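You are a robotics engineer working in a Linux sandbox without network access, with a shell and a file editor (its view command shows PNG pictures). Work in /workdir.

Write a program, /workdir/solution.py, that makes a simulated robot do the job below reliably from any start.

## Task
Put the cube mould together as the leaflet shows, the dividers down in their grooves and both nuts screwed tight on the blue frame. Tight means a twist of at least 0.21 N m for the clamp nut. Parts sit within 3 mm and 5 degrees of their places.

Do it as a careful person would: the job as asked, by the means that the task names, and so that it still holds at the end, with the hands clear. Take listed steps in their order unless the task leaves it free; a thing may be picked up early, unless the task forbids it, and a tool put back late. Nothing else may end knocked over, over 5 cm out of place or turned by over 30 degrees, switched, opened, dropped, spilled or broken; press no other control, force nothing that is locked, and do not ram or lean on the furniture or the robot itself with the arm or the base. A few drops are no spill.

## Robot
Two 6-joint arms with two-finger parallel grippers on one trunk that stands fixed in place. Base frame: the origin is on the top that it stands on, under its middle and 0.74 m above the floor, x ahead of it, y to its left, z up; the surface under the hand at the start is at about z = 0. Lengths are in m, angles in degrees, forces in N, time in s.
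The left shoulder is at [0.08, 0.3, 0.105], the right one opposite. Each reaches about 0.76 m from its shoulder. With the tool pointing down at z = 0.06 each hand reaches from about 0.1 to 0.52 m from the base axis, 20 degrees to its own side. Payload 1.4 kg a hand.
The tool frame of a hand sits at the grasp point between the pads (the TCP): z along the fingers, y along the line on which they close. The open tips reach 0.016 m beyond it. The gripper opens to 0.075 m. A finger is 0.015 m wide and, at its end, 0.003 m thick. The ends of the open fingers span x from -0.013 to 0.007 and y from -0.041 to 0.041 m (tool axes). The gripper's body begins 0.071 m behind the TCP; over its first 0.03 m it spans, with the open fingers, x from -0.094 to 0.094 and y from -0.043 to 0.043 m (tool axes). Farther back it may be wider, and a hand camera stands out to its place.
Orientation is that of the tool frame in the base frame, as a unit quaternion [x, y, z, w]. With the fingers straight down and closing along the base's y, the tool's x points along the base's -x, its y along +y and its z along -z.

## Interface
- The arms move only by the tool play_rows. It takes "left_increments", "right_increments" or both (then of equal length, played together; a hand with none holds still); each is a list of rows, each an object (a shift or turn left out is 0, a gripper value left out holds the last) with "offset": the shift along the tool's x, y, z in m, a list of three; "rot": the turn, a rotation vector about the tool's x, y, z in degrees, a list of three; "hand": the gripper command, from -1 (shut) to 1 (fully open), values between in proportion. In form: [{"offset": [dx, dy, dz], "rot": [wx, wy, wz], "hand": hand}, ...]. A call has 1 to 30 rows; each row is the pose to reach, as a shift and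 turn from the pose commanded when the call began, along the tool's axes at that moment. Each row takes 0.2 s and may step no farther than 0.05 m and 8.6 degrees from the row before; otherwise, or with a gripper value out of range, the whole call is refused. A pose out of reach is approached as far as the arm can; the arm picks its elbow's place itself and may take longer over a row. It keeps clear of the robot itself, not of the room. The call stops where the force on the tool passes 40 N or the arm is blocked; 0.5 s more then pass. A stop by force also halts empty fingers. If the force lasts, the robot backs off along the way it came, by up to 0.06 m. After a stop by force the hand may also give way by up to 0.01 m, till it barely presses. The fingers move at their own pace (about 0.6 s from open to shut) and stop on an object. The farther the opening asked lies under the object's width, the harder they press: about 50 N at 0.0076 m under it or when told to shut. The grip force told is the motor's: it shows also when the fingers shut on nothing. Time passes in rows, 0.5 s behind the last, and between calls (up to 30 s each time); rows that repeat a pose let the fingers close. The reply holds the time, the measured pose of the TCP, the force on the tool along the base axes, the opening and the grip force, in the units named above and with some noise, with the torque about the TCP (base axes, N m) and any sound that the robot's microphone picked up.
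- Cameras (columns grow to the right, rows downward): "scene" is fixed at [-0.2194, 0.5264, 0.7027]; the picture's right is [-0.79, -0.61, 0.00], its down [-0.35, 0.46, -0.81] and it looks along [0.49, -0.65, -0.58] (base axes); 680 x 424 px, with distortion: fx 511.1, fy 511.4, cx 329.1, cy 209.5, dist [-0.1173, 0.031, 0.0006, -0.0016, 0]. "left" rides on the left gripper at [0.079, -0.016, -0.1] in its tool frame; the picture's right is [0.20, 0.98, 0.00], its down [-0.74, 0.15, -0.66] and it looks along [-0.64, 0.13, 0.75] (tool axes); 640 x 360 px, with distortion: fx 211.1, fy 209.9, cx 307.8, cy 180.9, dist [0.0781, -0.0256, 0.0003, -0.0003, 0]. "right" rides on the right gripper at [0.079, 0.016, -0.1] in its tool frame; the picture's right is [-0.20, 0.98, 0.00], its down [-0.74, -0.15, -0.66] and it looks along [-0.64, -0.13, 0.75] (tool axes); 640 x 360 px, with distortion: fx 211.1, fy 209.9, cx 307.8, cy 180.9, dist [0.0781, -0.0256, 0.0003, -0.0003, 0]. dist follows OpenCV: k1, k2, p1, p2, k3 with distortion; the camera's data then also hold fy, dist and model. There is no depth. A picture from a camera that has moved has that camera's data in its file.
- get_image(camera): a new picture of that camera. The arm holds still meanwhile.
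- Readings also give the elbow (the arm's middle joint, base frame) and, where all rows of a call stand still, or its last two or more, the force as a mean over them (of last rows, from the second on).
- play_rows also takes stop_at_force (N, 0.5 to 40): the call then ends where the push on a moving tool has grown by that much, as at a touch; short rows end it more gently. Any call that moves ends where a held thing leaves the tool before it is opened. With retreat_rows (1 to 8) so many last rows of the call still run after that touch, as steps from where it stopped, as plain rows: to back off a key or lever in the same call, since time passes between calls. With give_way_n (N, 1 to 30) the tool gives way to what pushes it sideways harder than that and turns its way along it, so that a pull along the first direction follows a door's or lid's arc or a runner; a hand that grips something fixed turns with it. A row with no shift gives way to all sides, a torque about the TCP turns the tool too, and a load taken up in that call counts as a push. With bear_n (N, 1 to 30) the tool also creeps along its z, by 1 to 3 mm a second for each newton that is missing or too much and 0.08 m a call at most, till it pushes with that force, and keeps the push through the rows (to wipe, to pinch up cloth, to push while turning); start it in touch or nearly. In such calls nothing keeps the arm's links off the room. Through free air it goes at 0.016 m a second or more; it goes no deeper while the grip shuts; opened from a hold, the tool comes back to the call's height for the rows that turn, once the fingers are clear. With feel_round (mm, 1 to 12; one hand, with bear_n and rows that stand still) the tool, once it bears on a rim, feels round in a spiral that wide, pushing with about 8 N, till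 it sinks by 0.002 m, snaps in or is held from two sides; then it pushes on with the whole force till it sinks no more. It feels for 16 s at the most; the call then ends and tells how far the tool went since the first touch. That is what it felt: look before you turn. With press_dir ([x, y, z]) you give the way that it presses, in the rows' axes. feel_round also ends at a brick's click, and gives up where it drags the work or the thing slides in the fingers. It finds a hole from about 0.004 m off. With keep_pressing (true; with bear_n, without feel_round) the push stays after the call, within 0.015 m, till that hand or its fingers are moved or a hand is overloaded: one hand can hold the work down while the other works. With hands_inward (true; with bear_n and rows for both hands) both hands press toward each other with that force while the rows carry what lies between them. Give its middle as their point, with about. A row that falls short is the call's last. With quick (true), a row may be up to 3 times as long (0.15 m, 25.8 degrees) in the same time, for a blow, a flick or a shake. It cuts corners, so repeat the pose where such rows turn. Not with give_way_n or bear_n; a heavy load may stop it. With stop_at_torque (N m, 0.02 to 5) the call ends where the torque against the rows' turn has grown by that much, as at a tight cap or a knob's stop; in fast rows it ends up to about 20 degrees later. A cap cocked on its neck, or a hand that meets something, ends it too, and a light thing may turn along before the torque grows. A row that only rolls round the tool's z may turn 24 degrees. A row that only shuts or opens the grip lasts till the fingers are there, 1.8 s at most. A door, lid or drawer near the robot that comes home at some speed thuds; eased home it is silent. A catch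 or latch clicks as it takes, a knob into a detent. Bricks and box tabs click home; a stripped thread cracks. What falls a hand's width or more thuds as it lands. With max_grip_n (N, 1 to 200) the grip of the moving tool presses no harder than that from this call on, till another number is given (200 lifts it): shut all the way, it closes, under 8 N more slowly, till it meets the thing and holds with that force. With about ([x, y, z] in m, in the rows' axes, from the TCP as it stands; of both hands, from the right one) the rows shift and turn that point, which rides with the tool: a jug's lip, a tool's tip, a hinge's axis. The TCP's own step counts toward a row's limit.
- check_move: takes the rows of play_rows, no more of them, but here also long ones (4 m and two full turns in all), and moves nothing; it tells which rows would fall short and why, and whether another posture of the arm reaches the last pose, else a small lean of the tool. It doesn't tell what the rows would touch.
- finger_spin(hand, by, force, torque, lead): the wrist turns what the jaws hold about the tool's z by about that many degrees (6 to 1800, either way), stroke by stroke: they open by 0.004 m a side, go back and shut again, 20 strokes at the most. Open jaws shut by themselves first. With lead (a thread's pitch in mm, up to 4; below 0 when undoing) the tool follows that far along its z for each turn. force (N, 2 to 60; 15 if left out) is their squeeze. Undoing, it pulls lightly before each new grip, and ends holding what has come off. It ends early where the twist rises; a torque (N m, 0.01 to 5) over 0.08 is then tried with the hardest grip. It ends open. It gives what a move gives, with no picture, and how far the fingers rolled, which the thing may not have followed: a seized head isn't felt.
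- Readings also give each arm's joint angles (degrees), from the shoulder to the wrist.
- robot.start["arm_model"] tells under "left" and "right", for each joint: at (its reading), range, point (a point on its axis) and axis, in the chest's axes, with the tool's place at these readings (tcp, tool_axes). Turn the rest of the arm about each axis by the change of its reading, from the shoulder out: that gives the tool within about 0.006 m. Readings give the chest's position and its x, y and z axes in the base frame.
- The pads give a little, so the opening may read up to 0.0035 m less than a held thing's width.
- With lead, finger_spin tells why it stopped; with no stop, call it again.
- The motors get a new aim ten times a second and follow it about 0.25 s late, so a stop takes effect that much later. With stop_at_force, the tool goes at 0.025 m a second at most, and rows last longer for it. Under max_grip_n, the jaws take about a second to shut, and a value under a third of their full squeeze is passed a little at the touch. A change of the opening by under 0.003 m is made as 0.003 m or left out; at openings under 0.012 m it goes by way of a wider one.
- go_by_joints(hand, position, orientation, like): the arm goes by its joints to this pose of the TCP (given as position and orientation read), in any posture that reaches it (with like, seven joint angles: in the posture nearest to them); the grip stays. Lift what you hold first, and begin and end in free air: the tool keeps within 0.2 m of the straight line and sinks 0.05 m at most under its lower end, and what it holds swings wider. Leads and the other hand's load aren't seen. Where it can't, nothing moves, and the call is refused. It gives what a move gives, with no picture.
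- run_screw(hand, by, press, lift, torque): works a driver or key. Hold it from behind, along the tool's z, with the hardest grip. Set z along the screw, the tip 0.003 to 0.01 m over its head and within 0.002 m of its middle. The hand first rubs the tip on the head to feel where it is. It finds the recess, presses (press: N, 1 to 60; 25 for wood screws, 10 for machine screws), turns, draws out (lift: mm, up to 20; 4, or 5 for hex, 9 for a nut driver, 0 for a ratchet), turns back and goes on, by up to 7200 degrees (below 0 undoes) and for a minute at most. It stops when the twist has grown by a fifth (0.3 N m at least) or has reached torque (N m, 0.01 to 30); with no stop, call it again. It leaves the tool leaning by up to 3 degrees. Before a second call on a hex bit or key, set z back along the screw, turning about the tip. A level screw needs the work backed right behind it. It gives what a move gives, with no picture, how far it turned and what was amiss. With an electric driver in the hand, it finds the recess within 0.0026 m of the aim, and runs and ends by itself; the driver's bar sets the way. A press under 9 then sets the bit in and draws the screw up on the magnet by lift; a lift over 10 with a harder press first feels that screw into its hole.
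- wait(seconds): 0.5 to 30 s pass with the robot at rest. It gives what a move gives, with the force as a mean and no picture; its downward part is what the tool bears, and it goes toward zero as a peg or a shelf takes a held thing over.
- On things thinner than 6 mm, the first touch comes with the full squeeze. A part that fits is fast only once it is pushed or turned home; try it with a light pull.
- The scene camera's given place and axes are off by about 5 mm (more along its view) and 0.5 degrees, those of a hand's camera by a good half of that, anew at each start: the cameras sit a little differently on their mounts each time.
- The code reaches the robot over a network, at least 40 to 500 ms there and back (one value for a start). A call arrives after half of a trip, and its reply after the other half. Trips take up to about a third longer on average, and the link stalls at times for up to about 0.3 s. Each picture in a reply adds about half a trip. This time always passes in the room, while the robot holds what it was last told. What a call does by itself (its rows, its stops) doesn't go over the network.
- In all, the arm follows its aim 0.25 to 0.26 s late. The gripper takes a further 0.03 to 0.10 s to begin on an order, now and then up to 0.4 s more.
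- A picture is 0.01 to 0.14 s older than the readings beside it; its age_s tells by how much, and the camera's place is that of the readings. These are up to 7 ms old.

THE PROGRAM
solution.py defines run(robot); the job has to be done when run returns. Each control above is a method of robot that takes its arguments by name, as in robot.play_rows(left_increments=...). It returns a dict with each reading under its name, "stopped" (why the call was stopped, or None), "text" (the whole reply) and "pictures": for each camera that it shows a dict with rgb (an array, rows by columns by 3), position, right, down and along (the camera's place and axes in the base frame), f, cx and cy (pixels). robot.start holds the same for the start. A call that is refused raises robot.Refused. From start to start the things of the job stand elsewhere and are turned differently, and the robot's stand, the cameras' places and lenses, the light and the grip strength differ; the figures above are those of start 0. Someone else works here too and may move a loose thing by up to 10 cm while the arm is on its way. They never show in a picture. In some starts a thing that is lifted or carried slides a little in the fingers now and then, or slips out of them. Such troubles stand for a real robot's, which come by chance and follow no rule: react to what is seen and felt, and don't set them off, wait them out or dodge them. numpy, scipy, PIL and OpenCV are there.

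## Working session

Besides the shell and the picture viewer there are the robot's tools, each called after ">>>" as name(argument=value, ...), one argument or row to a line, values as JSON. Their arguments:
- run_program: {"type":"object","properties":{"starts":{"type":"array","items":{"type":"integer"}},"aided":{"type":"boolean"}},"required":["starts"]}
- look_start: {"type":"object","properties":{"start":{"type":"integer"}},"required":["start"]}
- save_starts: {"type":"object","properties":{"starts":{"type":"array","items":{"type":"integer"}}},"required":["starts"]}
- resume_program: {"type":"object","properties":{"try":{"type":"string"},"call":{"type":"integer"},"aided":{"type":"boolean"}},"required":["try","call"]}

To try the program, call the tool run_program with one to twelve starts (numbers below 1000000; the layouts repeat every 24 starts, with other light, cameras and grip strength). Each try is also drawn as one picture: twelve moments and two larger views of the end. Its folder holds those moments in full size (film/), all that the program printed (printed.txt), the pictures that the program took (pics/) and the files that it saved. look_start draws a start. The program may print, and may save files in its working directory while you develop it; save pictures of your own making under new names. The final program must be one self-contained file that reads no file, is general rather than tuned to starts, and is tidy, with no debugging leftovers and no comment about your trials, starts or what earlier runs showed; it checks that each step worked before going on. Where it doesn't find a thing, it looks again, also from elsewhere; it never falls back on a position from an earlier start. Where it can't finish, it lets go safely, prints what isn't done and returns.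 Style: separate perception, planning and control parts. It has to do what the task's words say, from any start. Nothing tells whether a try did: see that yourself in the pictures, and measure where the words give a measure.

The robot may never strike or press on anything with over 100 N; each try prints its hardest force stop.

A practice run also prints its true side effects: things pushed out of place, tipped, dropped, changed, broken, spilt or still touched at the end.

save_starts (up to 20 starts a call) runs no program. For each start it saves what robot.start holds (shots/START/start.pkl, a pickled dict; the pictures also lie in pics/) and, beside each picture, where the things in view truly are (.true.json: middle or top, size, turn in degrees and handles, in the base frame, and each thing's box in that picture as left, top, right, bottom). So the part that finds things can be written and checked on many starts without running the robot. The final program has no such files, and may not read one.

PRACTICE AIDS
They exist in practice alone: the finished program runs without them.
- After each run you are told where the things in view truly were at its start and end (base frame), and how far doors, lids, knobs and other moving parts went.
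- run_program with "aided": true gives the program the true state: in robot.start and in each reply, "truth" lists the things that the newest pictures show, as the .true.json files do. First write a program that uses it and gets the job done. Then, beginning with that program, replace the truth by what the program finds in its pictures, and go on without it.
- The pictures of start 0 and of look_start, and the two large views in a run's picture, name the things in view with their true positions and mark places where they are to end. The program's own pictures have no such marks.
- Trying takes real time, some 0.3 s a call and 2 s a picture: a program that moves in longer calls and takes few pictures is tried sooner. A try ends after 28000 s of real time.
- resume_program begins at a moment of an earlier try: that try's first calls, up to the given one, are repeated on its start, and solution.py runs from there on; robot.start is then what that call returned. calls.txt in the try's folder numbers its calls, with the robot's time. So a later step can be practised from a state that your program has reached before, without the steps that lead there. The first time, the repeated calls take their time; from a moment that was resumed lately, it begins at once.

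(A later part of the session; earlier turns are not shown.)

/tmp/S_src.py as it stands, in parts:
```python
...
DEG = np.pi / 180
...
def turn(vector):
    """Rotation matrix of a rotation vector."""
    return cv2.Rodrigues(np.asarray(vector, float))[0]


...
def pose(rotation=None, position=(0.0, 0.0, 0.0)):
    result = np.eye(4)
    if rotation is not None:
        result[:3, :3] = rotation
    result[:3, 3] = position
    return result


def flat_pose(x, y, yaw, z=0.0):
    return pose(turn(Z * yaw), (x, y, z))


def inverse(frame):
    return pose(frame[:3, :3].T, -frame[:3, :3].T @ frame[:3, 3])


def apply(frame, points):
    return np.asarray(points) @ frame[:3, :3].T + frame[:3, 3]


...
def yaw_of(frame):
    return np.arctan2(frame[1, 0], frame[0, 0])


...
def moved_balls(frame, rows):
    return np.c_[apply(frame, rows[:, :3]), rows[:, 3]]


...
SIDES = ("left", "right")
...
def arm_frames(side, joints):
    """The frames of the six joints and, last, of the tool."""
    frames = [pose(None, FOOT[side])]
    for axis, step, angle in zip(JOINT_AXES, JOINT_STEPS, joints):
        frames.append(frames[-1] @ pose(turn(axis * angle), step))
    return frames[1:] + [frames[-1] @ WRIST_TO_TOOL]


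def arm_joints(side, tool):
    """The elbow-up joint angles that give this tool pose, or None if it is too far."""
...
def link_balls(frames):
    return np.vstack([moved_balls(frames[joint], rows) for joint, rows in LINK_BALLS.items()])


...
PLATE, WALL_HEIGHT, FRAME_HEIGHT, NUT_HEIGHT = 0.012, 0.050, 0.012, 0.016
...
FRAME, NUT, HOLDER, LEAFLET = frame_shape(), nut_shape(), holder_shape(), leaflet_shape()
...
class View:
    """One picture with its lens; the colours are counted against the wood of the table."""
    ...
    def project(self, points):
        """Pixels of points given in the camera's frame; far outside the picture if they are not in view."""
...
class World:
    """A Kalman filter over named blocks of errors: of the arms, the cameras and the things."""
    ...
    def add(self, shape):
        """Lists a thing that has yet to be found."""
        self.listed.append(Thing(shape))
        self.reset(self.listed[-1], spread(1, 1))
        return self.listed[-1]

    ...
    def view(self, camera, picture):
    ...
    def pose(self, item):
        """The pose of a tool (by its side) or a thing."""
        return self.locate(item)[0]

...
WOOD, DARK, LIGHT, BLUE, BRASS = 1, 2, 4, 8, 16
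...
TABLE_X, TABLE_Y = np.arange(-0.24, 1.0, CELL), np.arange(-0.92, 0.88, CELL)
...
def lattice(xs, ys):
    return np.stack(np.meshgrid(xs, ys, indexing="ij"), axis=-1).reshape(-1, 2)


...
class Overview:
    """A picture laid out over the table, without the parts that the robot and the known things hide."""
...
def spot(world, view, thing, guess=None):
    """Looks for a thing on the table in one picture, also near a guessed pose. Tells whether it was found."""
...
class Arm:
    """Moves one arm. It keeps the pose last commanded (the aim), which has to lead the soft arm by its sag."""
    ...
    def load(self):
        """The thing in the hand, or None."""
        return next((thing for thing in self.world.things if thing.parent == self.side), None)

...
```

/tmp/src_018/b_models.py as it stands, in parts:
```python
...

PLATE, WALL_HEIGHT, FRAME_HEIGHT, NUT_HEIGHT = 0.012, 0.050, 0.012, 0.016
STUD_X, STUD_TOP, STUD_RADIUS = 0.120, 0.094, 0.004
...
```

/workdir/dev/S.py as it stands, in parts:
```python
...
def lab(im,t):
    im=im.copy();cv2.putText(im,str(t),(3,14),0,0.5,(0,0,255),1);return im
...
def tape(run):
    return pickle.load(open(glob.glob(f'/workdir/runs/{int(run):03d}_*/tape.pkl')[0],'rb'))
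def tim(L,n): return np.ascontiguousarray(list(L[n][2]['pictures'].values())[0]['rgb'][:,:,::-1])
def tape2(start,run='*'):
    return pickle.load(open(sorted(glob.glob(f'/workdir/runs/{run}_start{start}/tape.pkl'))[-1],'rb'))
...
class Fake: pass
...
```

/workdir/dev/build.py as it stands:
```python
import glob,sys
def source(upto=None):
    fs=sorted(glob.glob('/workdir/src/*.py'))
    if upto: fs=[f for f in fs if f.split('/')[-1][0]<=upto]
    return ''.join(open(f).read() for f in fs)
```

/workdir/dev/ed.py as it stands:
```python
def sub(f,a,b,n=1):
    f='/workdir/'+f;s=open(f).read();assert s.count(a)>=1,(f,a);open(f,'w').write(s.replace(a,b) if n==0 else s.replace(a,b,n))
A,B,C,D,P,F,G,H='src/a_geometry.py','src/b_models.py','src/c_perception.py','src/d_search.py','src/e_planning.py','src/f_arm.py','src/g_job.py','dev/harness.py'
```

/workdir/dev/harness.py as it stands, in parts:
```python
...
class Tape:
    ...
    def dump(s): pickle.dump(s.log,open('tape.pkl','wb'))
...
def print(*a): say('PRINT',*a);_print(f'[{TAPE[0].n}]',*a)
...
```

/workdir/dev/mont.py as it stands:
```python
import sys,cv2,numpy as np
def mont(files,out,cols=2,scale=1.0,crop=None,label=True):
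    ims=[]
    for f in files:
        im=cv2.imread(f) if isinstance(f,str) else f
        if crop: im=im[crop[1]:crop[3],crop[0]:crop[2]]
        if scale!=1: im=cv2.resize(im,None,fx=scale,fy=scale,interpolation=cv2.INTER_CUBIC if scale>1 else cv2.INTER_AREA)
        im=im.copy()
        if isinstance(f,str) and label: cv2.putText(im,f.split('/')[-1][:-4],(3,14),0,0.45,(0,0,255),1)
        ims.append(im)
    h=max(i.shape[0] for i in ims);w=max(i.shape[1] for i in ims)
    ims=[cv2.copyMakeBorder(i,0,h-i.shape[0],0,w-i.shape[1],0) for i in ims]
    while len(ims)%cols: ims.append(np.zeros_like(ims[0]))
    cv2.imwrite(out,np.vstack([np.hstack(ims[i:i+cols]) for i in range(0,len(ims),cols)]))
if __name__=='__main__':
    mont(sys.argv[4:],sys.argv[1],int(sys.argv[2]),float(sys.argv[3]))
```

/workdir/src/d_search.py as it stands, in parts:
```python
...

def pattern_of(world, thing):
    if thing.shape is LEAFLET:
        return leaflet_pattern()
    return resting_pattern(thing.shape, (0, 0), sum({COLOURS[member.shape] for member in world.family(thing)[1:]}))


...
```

View /workdir/pics/m.png

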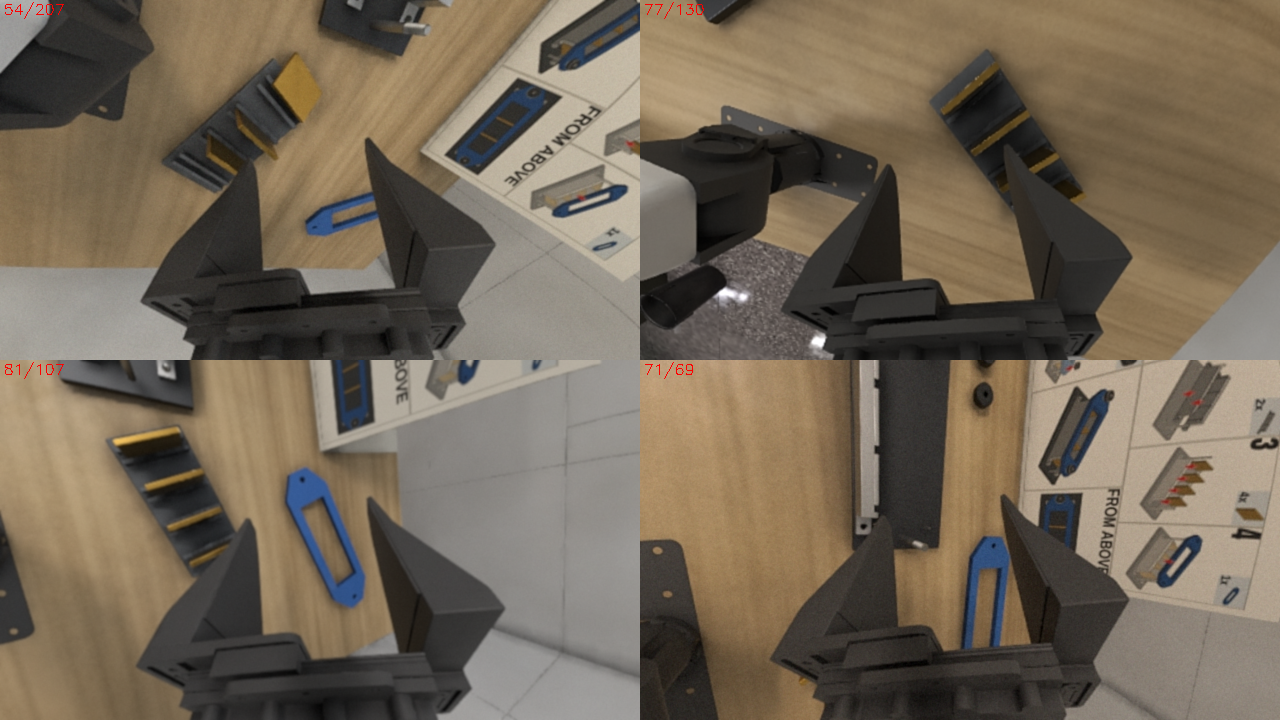

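```bash
cd /workdir && export OMP_NUM_THREADS=1; python3 - <<'E'
import sys;sys.path.insert(0,'dev')
from S import *
L=tape2(81)
K=[n for n in range(100,len(L)) if L[n][0]=='get_image']
print([(n,L[n][1]['camera'][0]) for n in K if 180<n<215])
print(L[194][2]['text'][-200:])
ims=[lab(np.ascontiguousarray(L[0][2]['pictures']['scene']['rgb'][:,:,::-1]),'start')]+[lab(tim(L,n),n) for n in K if L[n][1]['camera']=='scene']
ims+=[cv2.resize(cv2.imread(f),(680,424)) for f in sorted(glob.glob('runs/021_start81/film/*.png'))[5:6]]
mont(ims,'pics/m.png',2)
import collections
C=collections.Counter()
for f in sorted(glob.glob('runs/0[12][0-9]_*/tape.pkl')):
    for n,e in enumerate(pickle.load(open(f,'rb'))):
        if isinstance(e[2],dict):
            for l in e[2].get('text','').split('\n'):
                if 'leant' in l or 'rammed' in l or 'touch' in l: print(f[5:17],n,l[:100])
E
```

```text
[(182, 'r'), (185, 'l'), (188, 'r'), (191, 'l'), (193, 'l'), (199, 's'), (201, 'r'), (203, 'r'), (205, 'r'), (207, 'r'), (209, 'r'), (211, 'r'), (213, 'r')]
elbow: [0.0641, -0.3391, 0.368]
left joints allow a turn about the tool's z of: [120.0, -120.0]
chest position: [0.0001, -0.0001, 0.105]
chest axes: [[1.0, 0.0, 0.0], [0.0, 1.0, 0.0], [0.0, 0.0, 1.0]]
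021_start74/ 8 the right forearm leant on something, up to 30 N
021_start74/ 10 the right forearm leant on something, up to 29 N
021_start74/ 11 the right forearm leant on something, up to 29 N
021_start74/ 12 the right forearm leant on something, up to 27 N
021_start74/ 14 the right forearm leant on something, up to 31 N
021_start74/ 15 the right forearm leant on something, up to 30 N
021_start74/ 17 the right forearm leant on something, up to 31 N
021_start74/ 18 the right forearm leant on something, up to 30 N
021_start74/ 20 the right forearm leant on something, up to 30 N
021_start74/ 21 the right forearm leant on something, up to 28 N
021_start74/ 23 the right forearm leant on something, up to 29 N
021_start74/ 24 the right forearm leant on something, up to 25 N
021_start74/ 38 the right forearm leant on something, up to 24 N
021_start74/ 39 the right forearm leant on something, up to 26 N
021_start74/ 40 the right forearm leant on something, up to 24 N
021_start74/ 42 the right forearm leant on something, up to 28 N
021_start74/ 43 the right forearm leant on something, up to 29 N
021_start74/ 44 the right forearm leant on something, up to 27 N
021_start74/ 46 the right forearm leant on something, up to 31 N
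021_start74/ 47 the right forearm leant on something, up to 30 N
021_start74/ 48 the right forearm leant on something, up to 30 N
021_start74/ 50 the right forearm leant on something, up to 30 N
021_start74/ 51 the right forearm leant on something, up to 29 N
021_start74/ 52 the right forearm leant on something, up to 26 N
021_start74/ 54 the right forearm leant on something, up to 30 N
021_start74/ 55 the right forearm leant on something, up to 29 N
021_start74/ 56 the right forearm leant on something, up to 29 N
021_start74/ 58 the right forearm leant on something, up to 30 N
021_start74/ 59 the right forearm leant on something, up to 28 N
021_start74/ 61 the right forearm leant on something, up to 27 N
021_start74/ 62 the right forearm leant on something, up to 27 N
021_start74/ 63 the right forearm leant on something, up to 26 N
021_start74/ 64 the right forearm leant on something, up to 26 N
021_start74/ 65 the right forearm leant on something, up to 26 N
021_start74/ 66 the right forearm leant on something, up to 26 N
021_start74/ 67 the right forearm leant on something, up to 26 N
021_start74/ 68 the right forearm leant on something, up to 30 N
021_start74/ 69 the right forearm leant on something, up to 31 N
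021_start74/ 70 the right forearm leant on something, up to 31 N
021_start74/ 72 the right forearm leant on something, up to 32 N
021_start74/ 73 the right forearm leant on something, up to 30 N
021_start74/ 75 the right forearm leant on something, up to 29 N
021_start74/ 76 the right forearm leant on something, up to 28 N
021_start74/ 77 the right forearm leant on something, up to 28 N
021_start74/ 79 the right forearm leant on something, up to 28 N
021_start74/ 80 the right forearm leant on something, up to 28 N
021_start74/ 82 the right forearm leant on something, up to 28 N
021_start74/ 83 the right forearm leant on something, up to 29 N
021_start74/ 84 the right forearm leant on something, up to 28 N
021_start74/ 85 the right forearm leant on something, up to 27 N
021_start74/ 86 the right forearm leant on something, up to 28 N
021_start74/ 88 the right forearm leant on something, up to 33 N
021_start74/ 89 the right forearm leant on something, up to 32 N
021_start74/ 91 the right forearm leant on something, up to 28 N
021_start74/ 92 the right forearm leant on something, up to 29 N
021_start74/ 93 the right forearm leant on something, up to 28 N
021_start74/ 94 the right forearm leant on something, up to 28 N
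021_start74/ 95 the right forearm leant on something, up to 29 N
021_start74/ 96 the right forearm leant on something, up to 29 N
021_start74/ 97 the right forearm leant on something, up to 28 N
021_start74/ 98 the right forearm leant on something, up to 29 N
021_start74/ 99 the right forearm leant on something, up to 31 N
021_start74/ 100 the right forearm leant on something, up to 32 N
021_start74/ 101 the right forearm leant on something, up to 29 N
021_start74/ 103 the right forearm leant on something, up to 29 N
021_start74/ 104 the right forearm leant on something, up to 29 N
021_start74/ 105 the right forearm leant on something, up to 30 N
021_start74/ 106 the right forearm leant on something, up to 28 N
021_start74/ 107 the right forearm leant on something, up to 28 N
021_start74/ 108 the right forearm leant on something, up to 29 N
021_start74/ 110 the right forearm leant on something, up to 32 N
021_start74/ 111 the right forearm leant on something, up to 31 N
021_start74/ 112 the right forearm leant on something, up to 29 N
021_start74/ 114 the right forearm leant on something, up to 29 N
021_start74/ 115 the right forearm leant on something, up to 28 N
021_start74/ 116 the right forearm leant on something, up to 28 N
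021_start74/ 117 the right forearm leant on something, up to 28 N
021_start74/ 118 the right forearm leant on something, up to 28 N
021_start74/ 119 the right forearm leant on something, up to 28 N
021_start74/ 120 the right forearm leant on something, up to 28 N
021_start74/ 121 the right forearm leant on something, up to 31 N
021_start74/ 122 the right forearm leant on something, up to 31 N
021_start74/ 123 the right forearm leant on something, up to 30 N
021_start74/ 125 the right forearm leant on something, up to 29 N
021_start74/ 126 the right forearm leant on something, up to 30 N
021_start74/ 127 the right forearm leant on something, up to 29 N
021_start74/ 128 the right forearm leant on something, up to 30 N
021_start74/ 130 the right forearm leant on something, up to 30 N
021_start74/ 131 the right forearm leant on something, up to 29 N
021_start74/ 133 the right forearm leant on something, up to 30 N
021_start74/ 134 the right forearm leant on something, up to 30 N
021_start74/ 135 the right forearm leant on something, up to 30 N
021_start74/ 136 the right forearm leant on something, up to 29 N
021_start74/ 137 the right forearm leant on something, up to 29 N
021_start74/ 139 the right forearm leant on something, up to 32 N
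021_start74/ 140 the right forearm leant on something, up to 32 N
021_start74/ 142 the right forearm leant on something, up to 28 N
021_start74/ 143 the right forearm leant on something, up to 28 N
021_start74/ 144 the right forearm leant on something, up to 28 N
021_start74/ 145 the right forearm leant on something, up to 28 N
021_start74/ 146 the right forearm leant on something, up to 28 N
021_start74/ 147 the right forearm leant on something, up to 28 N
021_start74/ 148 the right forearm leant on something, up to 28 N
021_start74/ 149 the right forearm leant on something, up to 28 N
021_start74/ 150 the right forearm leant on something, up to 33 N
021_start74/ 151 the right forearm leant on something, up to 32 N
021_start74/ 153 the right forearm leant on something, up to 31 N
021_start74/ 154 the right forearm leant on something, up to 30 N
021_start74/ 156 the right forearm leant on something, up to 30 N
021_start74/ 157 the right forearm leant on something, up to 30 N
021_start74/ 158 the right forearm leant on something, up to 30 N
021_start74/ 159 the right forearm leant on something, up to 30 N
021_start74/ 160 the right forearm leant on something, up to 31 N
021_start74/ 161 the right forearm leant on something, up to 31 N
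021_start74/ 162 the right forearm leant on something, up to 31 N
021_start74/ 164 the right forearm leant on something, up to 30 N
021_start74/ 165 the right forearm leant on something, up to 30 N
021_start74/ 166 the right forearm leant on something, up to 30 N
021_start74/ 167 the right forearm leant on something, up to 30 N
021_start74/ 168 the right forearm leant on something, up to 28 N
021_start74/ 169 the right forearm leant on something, up to 28 N
021_start74/ 170 the right forearm leant on something, up to 27 N
021_start74/ 171 the right forearm leant on something, up to 28 N
021_start74/ 173 the right forearm leant on something, up to 33 N
021_start74/ 174 the right forearm leant on something, up to 31 N
021_start74/ 176 the right forearm leant on something, up to 30 N
021_start74/ 177 the right forearm leant on something, up to 30 N
021_start74/ 178 the right forearm leant on something, up to 30 N
021_start74/ 179 the right forearm leant on something, up to 30 N
021_start74/ 180 the right forearm leant on something, up to 30 N
021_start74/ 181 the right forearm leant on something, up to 30 N
021_start74/ 182 the right forearm leant on something, up to 29 N
021_start74/ 183 the right forearm leant on something, up to 32 N
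021_start74/ 184 the right forearm leant on something, up to 30 N
021_start74/ 186 the right forearm leant on something, up to 28 N
021_start74/ 187 the right forearm leant on something, up to 25 N
021_start74/ 188 the right forearm leant on something, up to 25 N
021_start74/ 190 the right forearm leant on something, up to 25 N
021_start74/ 191 the right forearm leant on something, up to 27 N
021_start74/ 192 the right forearm leant on something, up to 26 N
021_start74/ 193 the right forearm leant on something, up to 27 N
021_start74/ 194 the right forearm leant on something, up to 27 N
021_start74/ 195 the right forearm leant on something, up to 27 N
021_start74/ 197 the right forearm leant on something, up to 25 N
021_start74/ 198 the right forearm leant on something, up to 26 N
021_start74/ 199 the right forearm leant on something, up to 26 N
021_start74/ 200 the right forearm leant on something, up to 25 N
021_start74/ 201 the right forearm leant on something, up to 27 N
021_start74/ 202 the right forearm leant on something, up to 26 N
021_start74/ 203 the right forearm leant on something, up to 25 N
021_start74/ 204 the right forearm leant on something, up to 26 N
021_start74/ 206 the right forearm leant on something, up to 32 N
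021_start74/ 207 the right forearm leant on something, up to 31 N
021_start74/ 209 the right forearm leant on something, up to 28 N
021_start74/ 210 the right forearm leant on something, up to 29 N
021_start74/ 211 the right forearm leant on something, up to 29 N
021_start74/ 212 the right forearm leant on something, up to 29 N
021_start74/ 213 the right forearm leant on something, up to 29 N
021_start74/ 214 the right forearm leant on something, up to 29 N
021_start74/ 215 the right forearm leant on something, up to 29 N
021_start74/ 216 the right forearm leant on something, up to 34 N
021_start74/ 217 the right forearm leant on something, up to 32 N
021_start74/ 219 the right forearm leant on something, up to 31 N
021_start74/ 220 the right forearm leant on something, up to 30 N
021_start74/ 221 the right forearm leant on something, up to 30 N
021_start74/ 222 the right forearm leant on something, up to 30 N
021_start74/ 224 the right forearm leant on something, up to 30 N
021_start74/ 225 the right forearm leant on something, up to 30 N
021_start74/ 226 the right forearm leant on something, up to 30 N
021_start74/ 227 the right forearm leant on something, up to 30 N
021_start74/ 228 the right forearm leant on something, up to 30 N
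021_start74/ 229 the right forearm leant on something, up to 31 N
021_start74/ 230 the right forearm leant on something, up to 31 N
021_start74/ 232 the right forearm leant on something, up to 30 N
021_start74/ 233 the right forearm leant on something, up to 30 N
021_start74/ 234 the right forearm leant on something, up to 30 N
021_start74/ 235 the right forearm leant on something, up to 30 N
021_start74/ 236 the right forearm leant on something, up to 31 N
021_start74/ 237 the right forearm leant on something, up to 30 N
021_start74/ 238 the right forearm leant on something, up to 29 N
021_start74/ 239 the right forearm leant on something, up to 30 N
021_start74/ 241 the right forearm leant on something, up to 33 N
021_start74/ 242 the right forearm leant on something, up to 32 N
021_start74/ 244 the right forearm leant on something, up to 27 N
021_start74/ 245 the right forearm leant on something, up to 27 N
021_start74/ 246 the right forearm leant on something, up to 28 N
021_start74/ 247 the right forearm leant on something, up to 27 N
021_start74/ 248 the right forearm leant on something, up to 28 N
021_start74/ 249 the right forearm leant on something, up to 28 N
021_start74/ 250 the right forearm leant on something, up to 30 N
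021_start74/ 251 the right forearm leant on something, up to 29 N
021_start74/ 253 the right forearm leant on something, up to 29 N
021_start74/ 254 the right forearm leant on something, up to 28 N
021_start74/ 255 the right forearm leant on something, up to 28 N
021_start74/ 256 the right forearm leant on something, up to 28 N
021_start74/ 258 the right forearm leant on something, up to 28 N
021_start74/ 259 the right forearm leant on something, up to 28 N
021_start74/ 260 the right forearm leant on something, up to 28 N
021_start74/ 261 the right forearm leant on something, up to 29 N
021_start74/ 262 the right forearm leant on something, up to 28 N
021_start74/ 263 the right forearm leant on something, up to 29 N
021_start74/ 264 the right forearm leant on something, up to 29 N
021_start74/ 266 the right forearm leant on something, up to 28 N
021_start74/ 267 the right forearm leant on something, up to 28 N
021_start74/ 268 the right forearm leant on something, up to 28 N
021_start74/ 269 the right forearm leant on something, up to 28 N
021_start74/ 270 the right forearm leant on something, up to 29 N
021_start74/ 271 the right forearm leant on something, up to 29 N
021_start74/ 272 the right forearm leant on something, up to 28 N
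021_start74/ 273 the right forearm leant on something, up to 28 N
021_start74/ 274 the right forearm leant on something, up to 28 N
021_start74/ 276 the right forearm leant on something, up to 33 N
021_start74/ 277 the right forearm leant on something, up to 32 N
021_start74/ 279 the right forearm leant on something, up to 29 N
021_start74/ 280 the right forearm leant on something, up to 29 N
021_start74/ 281 the right forearm leant on something, up to 29 N
021_start74/ 282 the right forearm leant on something, up to 29 N
021_start74/ 283 the right forearm leant on something, up to 29 N
021_start74/ 284 the right forearm leant on something, up to 29 N
021_start74/ 285 the right forearm leant on something, up to 30 N
021_start74/ 286 the right forearm leant on something, up to 30 N
021_start74/ 287 the right forearm leant on something, up to 32 N
021_start74/ 288 the right forearm leant on something, up to 31 N
< truncated lines 229-347 >
...29 N
021_start74/ 425 the right forearm leant on something, up to 32 N
021_start74/ 426 the right forearm leant on something, up to 31 N
021_start74/ 427 the right forearm leant on something, up to 30 N
021_start74/ 428 the right forearm leant on something, up to 29 N
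021_start74/ 430 the right forearm leant on something, up to 30 N
021_start74/ 431 the right forearm leant on something, up to 31 N
021_start74/ 432 the right forearm leant on something, up to 29 N
021_start74/ 433 the right forearm leant on something, up to 29 N
021_start74/ 434 the right forearm leant on something, up to 31 N
021_start74/ 435 the right forearm leant on something, up to 31 N
021_start74/ 436 the right forearm leant on something, up to 31 N
021_start74/ 437 the right forearm leant on something, up to 29 N
021_start74/ 438 the right forearm leant on something, up to 31 N
021_start74/ 439 the right forearm leant on something, up to 31 N
021_start74/ 440 the right forearm leant on something, up to 30 N
021_start74/ 441 the right forearm leant on something, up to 29 N
021_start74/ 442 the right forearm leant on something, up to 31 N
021_start74/ 443 the right forearm leant on something, up to 30 N
021_start74/ 445 the right forearm leant on something, up to 29 N
021_start74/ 446 the right forearm leant on something, up to 34 N
021_start74/ 447 the right forearm leant on something, up to 33 N
021_start74/ 449 the right forearm leant on something, up to 30 N
021_start74/ 450 the right forearm leant on something, up to 31 N
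021_start74/ 451 the right forearm leant on something, up to 30 N
021_start74/ 452 the right forearm leant on something, up to 30 N
021_start74/ 453 the right forearm leant on something, up to 30 N
021_start74/ 454 the right forearm leant on something, up to 32 N
021_start74/ 455 the right forearm leant on something, up to 30 N
021_start74/ 456 the right forearm leant on something, up to 31 N
021_start74/ 457 the right forearm leant on something, up to 31 N
021_start74/ 458 the right forearm leant on something, up to 31 N
021_start74/ 459 the right forearm leant on something, up to 29 N
021_start74/ 461 the right forearm leant on something, up to 32 N
021_start74/ 462 the right forearm leant on something, up to 32 N
021_start74/ 463 the right forearm leant on something, up to 29 N
021_start74/ 464 the right forearm leant on something, up to 31 N
021_start74/ 465 the right forearm leant on something, up to 32 N
021_start74/ 466 the right forearm leant on something, up to 30 N
021_start74/ 467 the right forearm leant on something, up to 30 N
021_start74/ 468 the right forearm leant on something, up to 32 N
021_start74/ 469 the right forearm leant on something, up to 32 N
021_start74/ 470 the right forearm leant on something, up to 32 N
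021_start74/ 471 the right forearm leant on something, up to 31 N
021_start74/ 472 the right forearm leant on something, up to 31 N
021_start74/ 473 the right forearm leant on something, up to 32 N
021_start74/ 474 the right forearm leant on something, up to 32 N
021_start74/ 475 the right forearm leant on something, up to 31 N
021_start74/ 476 the right forearm leant on something, up to 31 N
021_start74/ 477 the right forearm leant on something, up to 31 N
021_start74/ 478 the right forearm leant on something, up to 31 N
021_start74/ 479 the right forearm leant on something, up to 29 N
021_start74/ 481 the right forearm leant on something, up to 32 N
021_start74/ 482 the right forearm leant on something, up to 32 N
021_start74/ 483 the right forearm leant on something, up to 30 N
021_start74/ 484 the right forearm leant on something, up to 32 N
021_start74/ 485 the right forearm leant on something, up to 31 N
021_start74/ 486 the right forearm leant on something, up to 29 N
021_start74/ 487 the right forearm leant on something, up to 32 N
021_start74/ 488 the right forearm leant on something, up to 32 N
021_start74/ 489 the right forearm leant on something, up to 30 N
021_start74/ 490 the right forearm leant on something, up to 29 N
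021_start74/ 491 the right forearm leant on something, up to 31 N
021_start74/ 492 the right forearm leant on something, up to 30 N
021_start74/ 493 the right forearm leant on something, up to 29 N
021_start74/ 494 the right forearm leant on something, up to 31 N
021_start74/ 495 the right forearm leant on something, up to 32 N
021_start74/ 496 the right forearm leant on something, up to 30 N
021_start74/ 497 the right forearm leant on something, up to 32 N
021_start74/ 498 the right forearm leant on something, up to 31 N
021_start74/ 499 the right forearm leant on something, up to 30 N
021_start74/ 501 the right forearm leant on something, up to 32 N
021_start74/ 502 the right forearm leant on something, up to 31 N
021_start74/ 503 the right forearm leant on something, up to 31 N
021_start74/ 504 the right forearm leant on something, up to 32 N
021_start74/ 505 the right forearm leant on something, up to 30 N
021_start74/ 506 the right forearm leant on something, up to 30 N
021_start74/ 507 the right forearm leant on something, up to 32 N
021_start74/ 508 the right forearm leant on something, up to 31 N
021_start74/ 509 the right forearm leant on something, up to 30 N
021_start74/ 510 the right forearm leant on something, up to 31 N
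021_start74/ 511 the right forearm leant on something, up to 31 N
021_start74/ 512 the right forearm leant on something, up to 30 N
021_start74/ 513 the right forearm leant on something, up to 32 N
021_start74/ 514 the right forearm leant on something, up to 31 N
021_start74/ 515 the right forearm leant on something, up to 30 N
021_start74/ 516 the right forearm leant on something, up to 30 N
021_start74/ 517 the right forearm leant on something, up to 31 N
021_start74/ 518 the right forearm leant on something, up to 29 N
021_start74/ 520 the right forearm leant on something, up to 32 N
021_start74/ 521 the right forearm leant on something, up to 31 N
021_start74/ 522 the right forearm leant on something, up to 31 N
021_start74/ 523 the right forearm leant on something, up to 31 N
021_start74/ 524 the right forearm leant on something, up to 30 N
021_start74/ 525 the right forearm leant on something, up to 29 N
021_start74/ 526 the right forearm leant on something, up to 32 N
021_start74/ 527 the right forearm leant on something, up to 31 N
021_start74/ 528 the right forearm leant on something, up to 30 N
021_start74/ 529 the right forearm leant on something, up to 31 N
021_start74/ 530 the right forearm leant on something, up to 32 N
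021_start74/ 531 the right forearm leant on something, up to 28 N
021_start74/ 532 the right forearm leant on something, up to 32 N
021_start74/ 533 the right forearm leant on something, up to 31 N
021_start74/ 534 the right forearm leant on something, up to 30 N
021_start74/ 535 the right forearm leant on something, up to 32 N
021_start74/ 536 the right forearm leant on something, up to 31 N
021_start74/ 537 the right forearm leant on something, up to 29 N
021_start74/ 539 the right forearm leant on something, up to 32 N
021_start74/ 540 the right forearm leant on something, up to 31 N
021_start74/ 541 the right forearm leant on something, up to 30 N
021_start74/ 542 the right forearm leant on something, up to 31 N
021_start74/ 543 the right forearm leant on something, up to 31 N
021_start74/ 544 the right forearm leant on something, up to 29 N
021_start74/ 545 the right forearm leant on something, up to 31 N
021_start74/ 546 the right forearm leant on something, up to 31 N
021_start74/ 547 the right forearm leant on something, up to 29 N
021_start74/ 548 the right forearm leant on something, up to 31 N
021_start74/ 549 the right forearm leant on something, up to 31 N
021_start74/ 550 the right forearm leant on something, up to 30 N
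021_start74/ 552 the right forearm leant on something, up to 29 N
021_start74/ 553 the right forearm leant on something, up to 35 N
021_start74/ 554 the right forearm leant on something, up to 34 N
021_start74/ 556 the right forearm leant on something, up to 32 N
021_start74/ 557 the right forearm leant on something, up to 32 N
021_start74/ 558 the right forearm leant on something, up to 32 N
021_start74/ 559 the right forearm leant on something, up to 32 N
021_start74/ 560 the right forearm leant on something, up to 32 N
021_start74/ 561 the right forearm leant on something, up to 33 N
021_start74/ 562 the right forearm leant on something, up to 33 N
021_start74/ 563 the right forearm leant on something, up to 33 N
021_start74/ 564 the right forearm leant on something, up to 33 N
021_start74/ 565 the right forearm leant on something, up to 34 N
021_start74/ 566 the right forearm leant on something, up to 33 N
021_start74/ 567 the right forearm leant on something, up to 33 N
021_start74/ 568 the right forearm leant on something, up to 33 N
021_start74/ 569 the right forearm leant on something, up to 33 N
021_start74/ 570 the right forearm leant on something, up to 33 N
021_start74/ 571 the right forearm leant on something, up to 33 N
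021_start74/ 572 the right forearm leant on something, up to 34 N
021_start74/ 573 the right forearm leant on something, up to 34 N
021_start74/ 574 the right forearm leant on something, up to 33 N
021_start74/ 575 the right forearm leant on something, up to 32 N
021_start74/ 576 the right forearm leant on something, up to 32 N
021_start74/ 577 the right forearm leant on something, up to 34 N
021_start74/ 578 the right forearm leant on something, up to 34 N
021_start74/ 580 the right forearm leant on something, up to 32 N
021_start74/ 581 the right forearm leant on something, up to 33 N
021_start74/ 582 the right forearm leant on something, up to 32 N
021_start74/ 583 the right forearm leant on something, up to 32 N
021_start74/ 584 the right forearm leant on something, up to 33 N
021_start74/ 585 the right forearm leant on something, up to 33 N
021_start74/ 586 the right forearm leant on something, up to 32 N
021_start74/ 587 the right forearm leant on something, up to 33 N
021_start74/ 588 the right forearm leant on something, up to 33 N
021_start74/ 589 the right forearm leant on something, up to 33 N
021_start74/ 590 the right forearm leant on something, up to 32 N
021_start74/ 591 the right forearm leant on something, up to 33 N
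021_start74/ 592 the right forearm leant on something, up to 32 N
021_start74/ 593 the right forearm leant on something, up to 32 N
021_start74/ 594 the right forearm leant on something, up to 32 N
021_start74/ 595 the right forearm leant on something, up to 32 N
021_start74/ 596 the right forearm leant on something, up to 33 N
021_start74/ 597 the right forearm leant on something, up to 32 N
021_start74/ 598 the right forearm leant on something, up to 32 N
021_start74/ 599 the right forearm leant on something, up to 32 N
021_start74/ 600 the right forearm leant on something, up to 33 N
021_start74/ 601 the right forearm leant on something, up to 32 N
021_start74/ 602 the right forearm leant on something, up to 33 N
021_start74/ 603 the right forearm leant on something, up to 33 N
021_start74/ 604 the right forearm leant on something, up to 32 N
021_start74/ 605 the right forearm leant on something, up to 32 N
021_start74/ 606 the right forearm leant on something, up to 32 N
021_start74/ 607 the right forearm leant on something, up to 34 N
021_start74/ 608 the right forearm leant on something, up to 34 N
021_start74/ 610 the right forearm leant on something, up to 32 N
021_start74/ 611 the right forearm leant on something, up to 32 N
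021_start74/ 612 the right forearm leant on something, up to 31 N
021_start74/ 613 the right forearm leant on something, up to 32 N
021_start74/ 614 the right forearm leant on something, up to 31 N
021_start74/ 615 the right forearm leant on something, up to 32 N
021_start74/ 616 the right forearm leant on something, up to 32 N
021_start74/ 617 the right forearm leant on something, up to 32 N
021_start74/ 618 the right forearm leant on something, up to 32 N
021_start74/ 619 the right forearm leant on something, up to 32 N
021_start74/ 620 the right forearm leant on something, up to 32 N
021_start74/ 621 the right forearm leant on something, up to 33 N
021_start74/ 622 the right forearm leant on something, up to 32 N
021_start74/ 623 the right forearm leant on something, up to 32 N
021_start74/ 624 the right forearm leant on something, up to 32 N
021_start74/ 625 the right forearm leant on something, up to 32 N
021_start74/ 626 the right forearm leant on something, up to 32 N
021_start74/ 627 the right forearm leant on something, up to 32 N
021_start74/ 628 the right forearm leant on something, up to 32 N
021_start74/ 629 the right forearm leant on something, up to 32 N
021_start74/ 630 the right forearm leant on something, up to 33 N
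021_start74/ 631 the right forearm leant on something, up to 32 N
021_start74/ 632 the right forearm leant on something, up to 32 N
021_start74/ 633 the right forearm leant on something, up to 35 N
021_start74/ 634 the right forearm leant on something, up to 33 N
021_start74/ 636 the right forearm leant on something, up to 30 N
021_start74/ 637 the right forearm leant on something, up to 31 N
021_start74/ 638 the right forearm leant on something, up to 31 N
021_start74/ 639 the right forearm leant on something, up to 31 N
021_start74/ 640 the right forearm leant on something, up to 31 N
021_start74/ 641 the right forearm leant on something, up to 31 N
021_start74/ 642 the right forearm leant on something, up to 31 N
021_start74/ 643 the right forearm leant on something, up to 31 N
021_start74/ 644 the right forearm leant on something, up to 31 N
021_start74/ 645 the right forearm leant on something, up to 30 N
021_start74/ 646 the right forearm leant on something, up to 31 N
021_start74/ 647 the right forearm leant on something, up to 30 N
021_start74/ 648 the right forearm leant on something, up to 30 N
021_start74/ 649 the right forearm leant on something, up to 30 N
021_start74/ 650 the right forearm leant on something, up to 31 N
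021_start74/ 651 the right forearm leant on something, up to 31 N
021_start74/ 652 the right forearm leant on something, up to 30 N
021_start74/ 653 the right forearm leant on something, up to 31 N
021_start74/ 654 the right forearm leant on something, up to 31 N
021_start74/ 655 the right forearm leant on something, up to 30 N
021_start74/ 656 the right forearm leant on something, up to 30 N
021_start74/ 657 the right forearm leant on something, up to 31 N
021_start74/ 658 the right forearm leant on something, up to 32 N
021_start74/ 659 the right forearm leant on something, up to 32 N
021_start74/ 660 the right forearm leant on something, up to 30 N
021_start74/ 661 the right forearm leant on something, up to 30 N
021_start74/ 662 the right forearm leant on something, up to 34 N
021_start74/ 663 the right forearm leant on something, up to 36 N
021_start81/ 195 the right forearm leant on something, up to 13 N
```

View /workdir/pics/m.png

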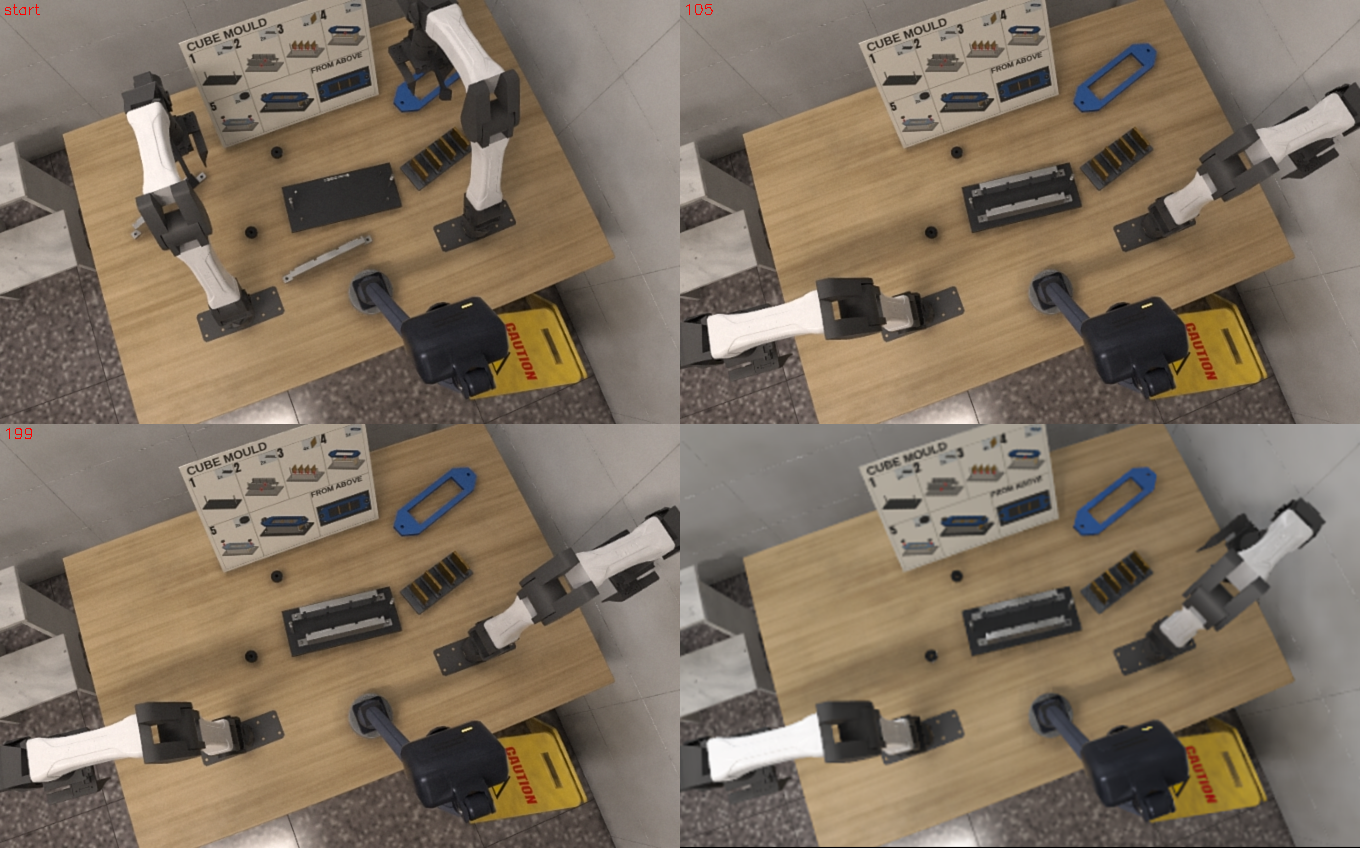

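```bash
cd /workdir && export OMP_NUM_THREADS=1; cat > /tmp/top.py <<'E'
import sys;sys.path.insert(0,'/workdir/dev')
from S import *
ims=[]
xs=np.arange(1.05,-0.45,-0.005);ys=np.arange(1.0,-1.0,-0.0064)
for i in range(24):
    d=pickle.load(open(f'/workdir/shots/{i}/start.pkl','rb'));p=d['pictures']['scene'];v=View('scene',p,np.array([180,150,105.]),None)
    g=lattice(xs,ys);px=v.project(apply(inverse(v.told),np.c_[g,np.zeros(len(g))])).astype(np.float32).reshape(len(xs),len(ys),2)
    im=cv2.remap(np.ascontiguousarray(p['rgb'][:,:,::-1]),px,None,cv2.INTER_LINEAR)
    for y in(-0.6,0.6): im[::4,np.abs(ys-y).argmin()]=(0,0,255)
    for x in(0,0.7): im[np.abs(xs-x).argmin(),::4]=(0,0,255)
    ims.append(lab(im,i))
mont(ims,'/workdir/pics/m.png',6)
E
python3 /tmp/top.py; python3 - <<'E'
import sys;sys.path.insert(0,'/workdir/dev')
from S import *
L=tape2(74)
for n in(6,7,8,9,10,660,663):
    r=L[n][2]
    if 'right_position' in r: print(n,r['right_position'],r['right_joint angles'],r['right_elbow'])
E
```

```text
6 [0.2627, -0.2986, 0.1855] [0.3, -8.3, 0.0, 97.7, 85.7, 89.8, 0.1] [0.0418, -0.3001, 0.3661]
7 [0.2628, -0.2986, 0.1855] [0.3, -8.3, 0.0, 97.7, 85.7, 89.8, 0.1] [0.0418, -0.3001, 0.3661]
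8 [0.131, -0.5349, 0.1934] [-76.7, 2.2, 0.0, 86.3, 87.9, 84.3, -2.1] [0.0671, -0.329, 0.369]
10 [0.1302, -0.5342, 0.1935] [-76.7, 2.1, 0.0, 86.4, 88.0, 84.5, -2.1] [0.0671, -0.329, 0.369]
660 [0.1168, -0.5188, 0.1991] [-77.9, 0.6, 0.0, 86.9, 91.3, 86.4, -1.0] [0.065, -0.3219, 0.369]
663 [0.1154, -0.5174, 0.2001] [-77.9, 0.7, 0.0, 86.6, 91.9, 86.7, -0.9] [0.065, -0.3231, 0.3691]
```

View /workdir/pics/m.png

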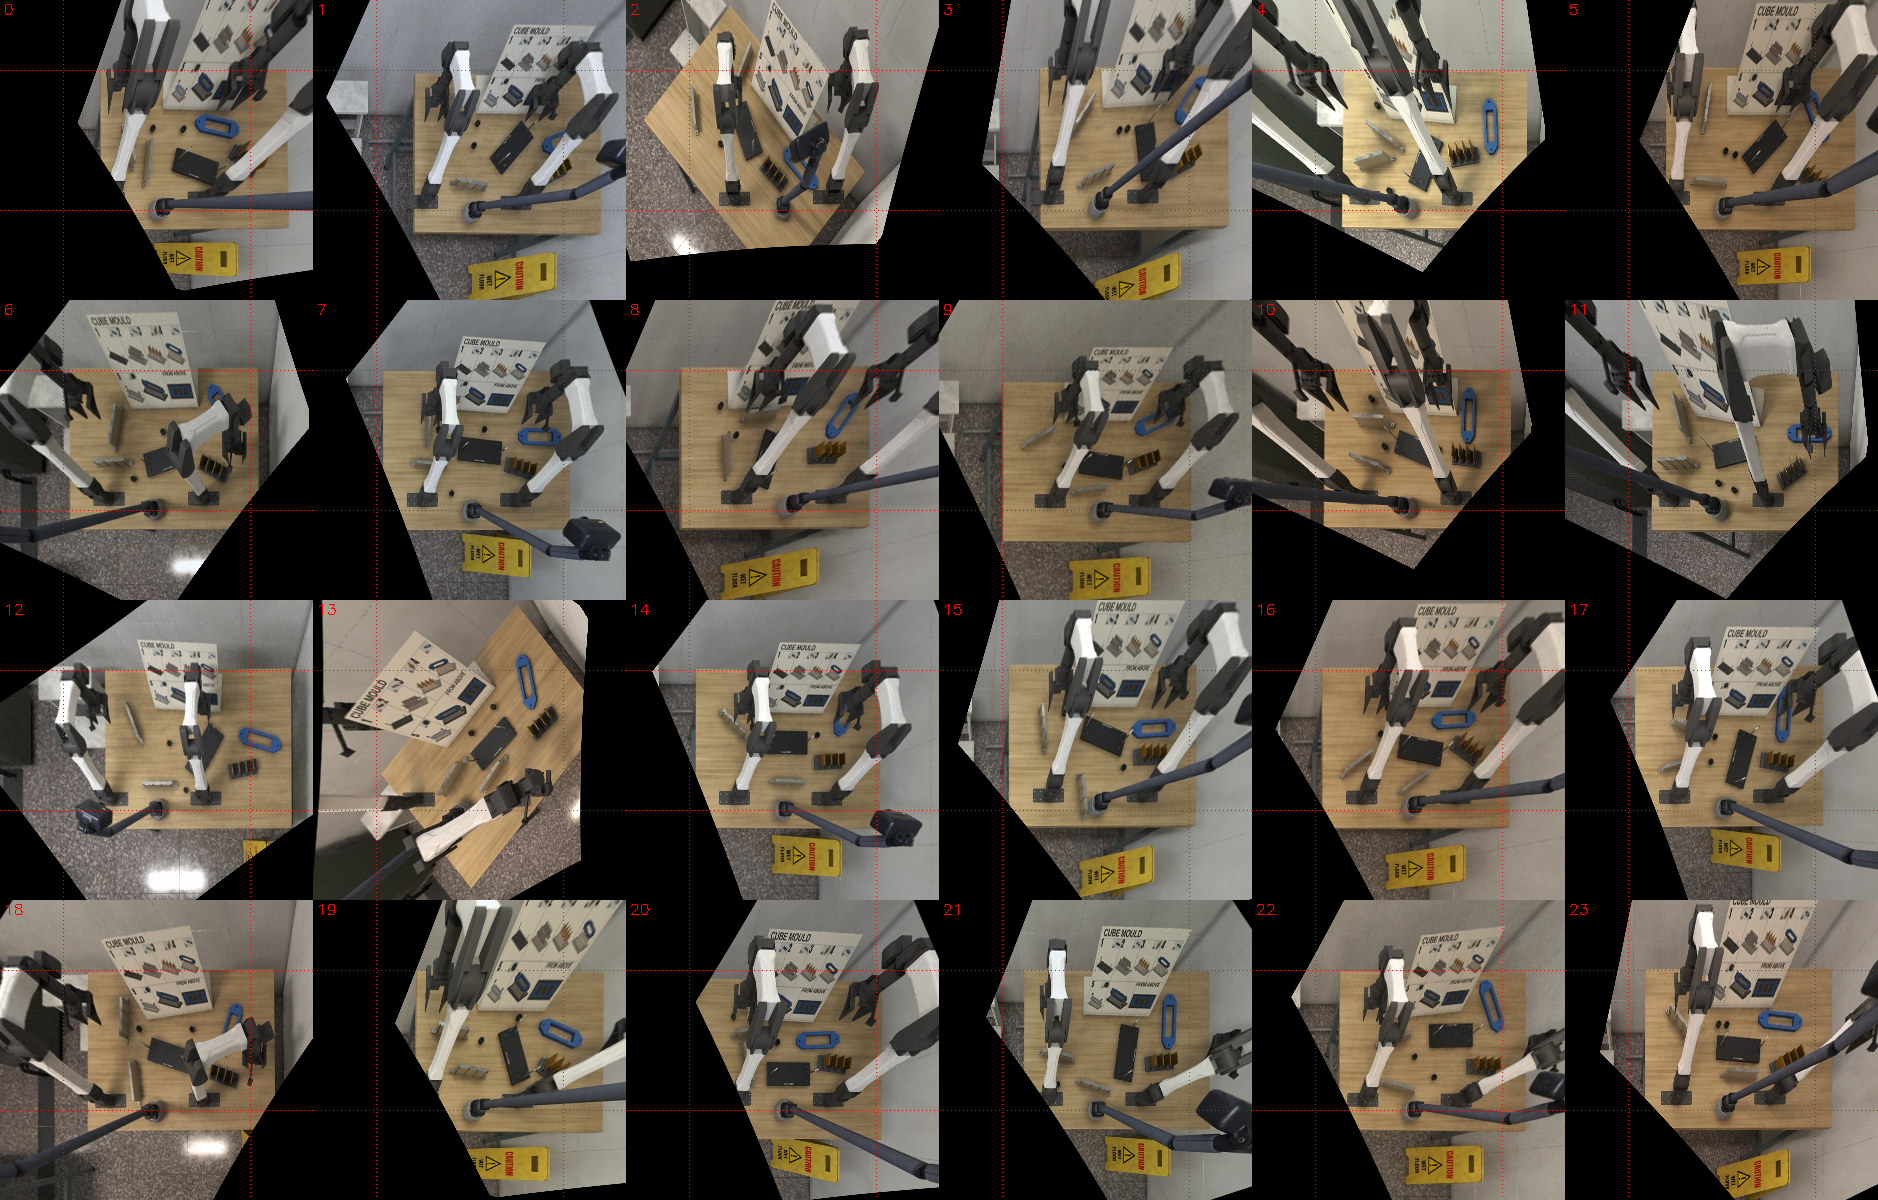

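```bash
cd /workdir && export OMP_NUM_THREADS=1; python3 - <<'E'
import sys;sys.path.insert(0,'/workdir/dev')
from ed import *
sub(D,'''def pattern_of(world, thing):''','''def find_table(world, view):
    """The pose of the table's top: the rectangle that covers most of the wood in a picture, and little else."""
    cells, step, half = lattice(TABLE_X[::2], TABLE_Y[::2]), 0.01, 1.4
    evidence = np.maximum(Overview(world, view).evidence(0.0, WOOD)[::2, ::2].ravel(), -0.5)
    size, fits = tuple(round(length / step) for length in TABLE_SIZE[::-1]), []
    for yaw in np.arange(-90, 90) * DEG:
        turned = cells @ turn(Z * yaw)[:2, :2]
        sums = np.histogram2d(*turned.T, round(2 * half / step), [(-half, half)] * 2, weights=evidence)[0]
        sums = cv2.boxFilter(sums, -1, size, normalize=False, borderType=cv2.BORDER_CONSTANT)
        x, y = np.array(np.unravel_index(sums.argmax(), sums.shape)) * step - half
        fits.append((sums.max(), flat_pose(0, 0, yaw) @ flat_pose(x, y, 0)))
    return max(fits, key=lambda fit: fit[0])[1]


def pattern_of(world, thing):''')
sub(B,'''PLATE, WALL_HEIGHT, FRAME_HEIGHT''','''TABLE_SIZE = (0.8, 1.2)
PLATE, WALL_HEIGHT, FRAME_HEIGHT''')
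E
cat > /tmp/tab.py <<'E'
import sys;sys.path.insert(0,'/workdir/dev')
from S import *
np.set_printoptions(precision=3,suppress=True)
def table_of(start):
    R=Fake();R.start=start;w=World();arms={d:Arm(R,w,d) for d in SIDES};v=w.view('scene',start['pictures']['scene'])
    lf=w.add(LEAFLET);spot(w,v,lf);return find_table(w,v),w,lf
out={}
for i in range(24):
    row=[]
    for st in [pickle.load(open(f'/workdir/shots/{i}/start.pkl','rb'))]+[pickle.load(open(f,'rb'))[0][2] for k in(24,48,72) for f in glob.glob(f'/workdir/runs/*_start{i+k}/tape.pkl')[-1:]]:
        T,w,lf=table_of(st);row.append(f"({T[0,3]:.2f},{T[1,3]:.2f},{yaw_of(T)/DEG:.0f}){'*' if lf.lost else ''}");out.setdefault(i,T)
    print(i,*row)
for s,n in((81,195),(74,8),(74,663)):
    r=tape2(s)[n][2];T=pose(Rotation.from_quat(r['right_orientation']).as_matrix(),r['right_position']);fr=arm_frames('right',arm_joints('right',T))
    b=moved_balls(inverse(out[s%24]),link_balls(fr));print(s,'beyond right edge',(b[:,3]-b[:,1]).max()-0.6,'far',(b[:,3]+b[:,0]).max()-0.4)
pickle.dump(out,open('/tmp/tables.pkl','wb'))
E
python3 /tmp/tab.py
```

```text
0 (0.30,-0.23,1) (0.30,-0.26,0) (0.32,-0.23,0) (0.30,-0.25,0)
1 (0.28,-0.24,0) (0.29,-0.22,1) (0.32,-0.25,0) (0.30,-0.23,1)
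2 (0.32,0.19,-44) (0.31,0.16,-46)* (0.33,0.17,-45)* (0.33,0.18,-45)
3 (0.30,-0.24,1) (0.31,-0.24,0) (0.29,-0.24,1) (0.31,-0.23,0)*
4 (0.30,-0.17,-1)* (0.29,-0.14,-1)* (0.30,-0.15,0) (0.32,-0.15,0)
5 (0.30,-0.24,0) (0.32,-0.24,0) (0.39,-0.21,39)* (0.30,-0.24,0)
6 (0.30,-0.05,0) (0.32,-0.04,1) (0.30,-0.01,-1)* (0.31,-0.05,0)
7 (0.30,-0.05,0) (0.32,-0.06,0) (0.31,-0.04,1) (0.31,-0.05,0)
8 (0.30,0.06,0)* (0.29,0.07,0)* (0.30,0.07,1)* (0.30,0.07,0)*
9 (0.24,0.00,0) (0.26,0.00,0) (0.25,0.00,0) (0.25,0.00,0)
10 (0.31,-0.05,0)* (-1.40,1.40,-90)* (0.32,-0.06,0) (0.33,-0.04,1)
11 (0.29,-0.15,0)* (0.30,-0.14,0) (0.30,-0.14,0) (0.31,-0.16,-1)
12 (0.31,-0.27,0)* (0.32,-0.25,0)* (0.29,-0.22,0)
13 (0.33,-0.17,45) (0.32,-0.19,46) (0.33,-0.17,44)
14 (0.31,-0.05,0) (0.30,-0.03,0)* (0.30,-0.06,0)
15 (0.31,-0.04,0) (0.31,-0.06,0) (0.31,-0.06,0)
16 (0.31,-0.04,0) (0.31,-0.05,0) (0.31,-0.06,0)
17 (0.32,-0.04,0) (0.31,-0.05,0) (0.31,-0.04,0)
18 (0.30,-0.15,1) (0.31,-0.16,-1) (0.31,-0.14,-1)*
19 (0.29,-0.25,0) (0.31,-0.25,0) (0.29,-0.25,0)
20 (0.25,-0.05,0) (0.26,-0.05,0) (0.26,-0.04,1)*
21 (0.30,-0.15,0) (0.30,-0.14,0)* (0.30,-0.15,1)
22 (0.30,-0.16,0) (0.31,-0.15,0) (0.29,-0.15,0)
23 (0.30,-0.11,0) (0.31,-0.09,0) (0.30,-0.10,1)
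81 beyond right edge 0.1568257704977054 far -0.4099471385090691
74 beyond right edge 0.1605977182236864 far 0.08032943360870276
74 beyond right edge 0.16027857529607514 far 0.06666552057815861
```

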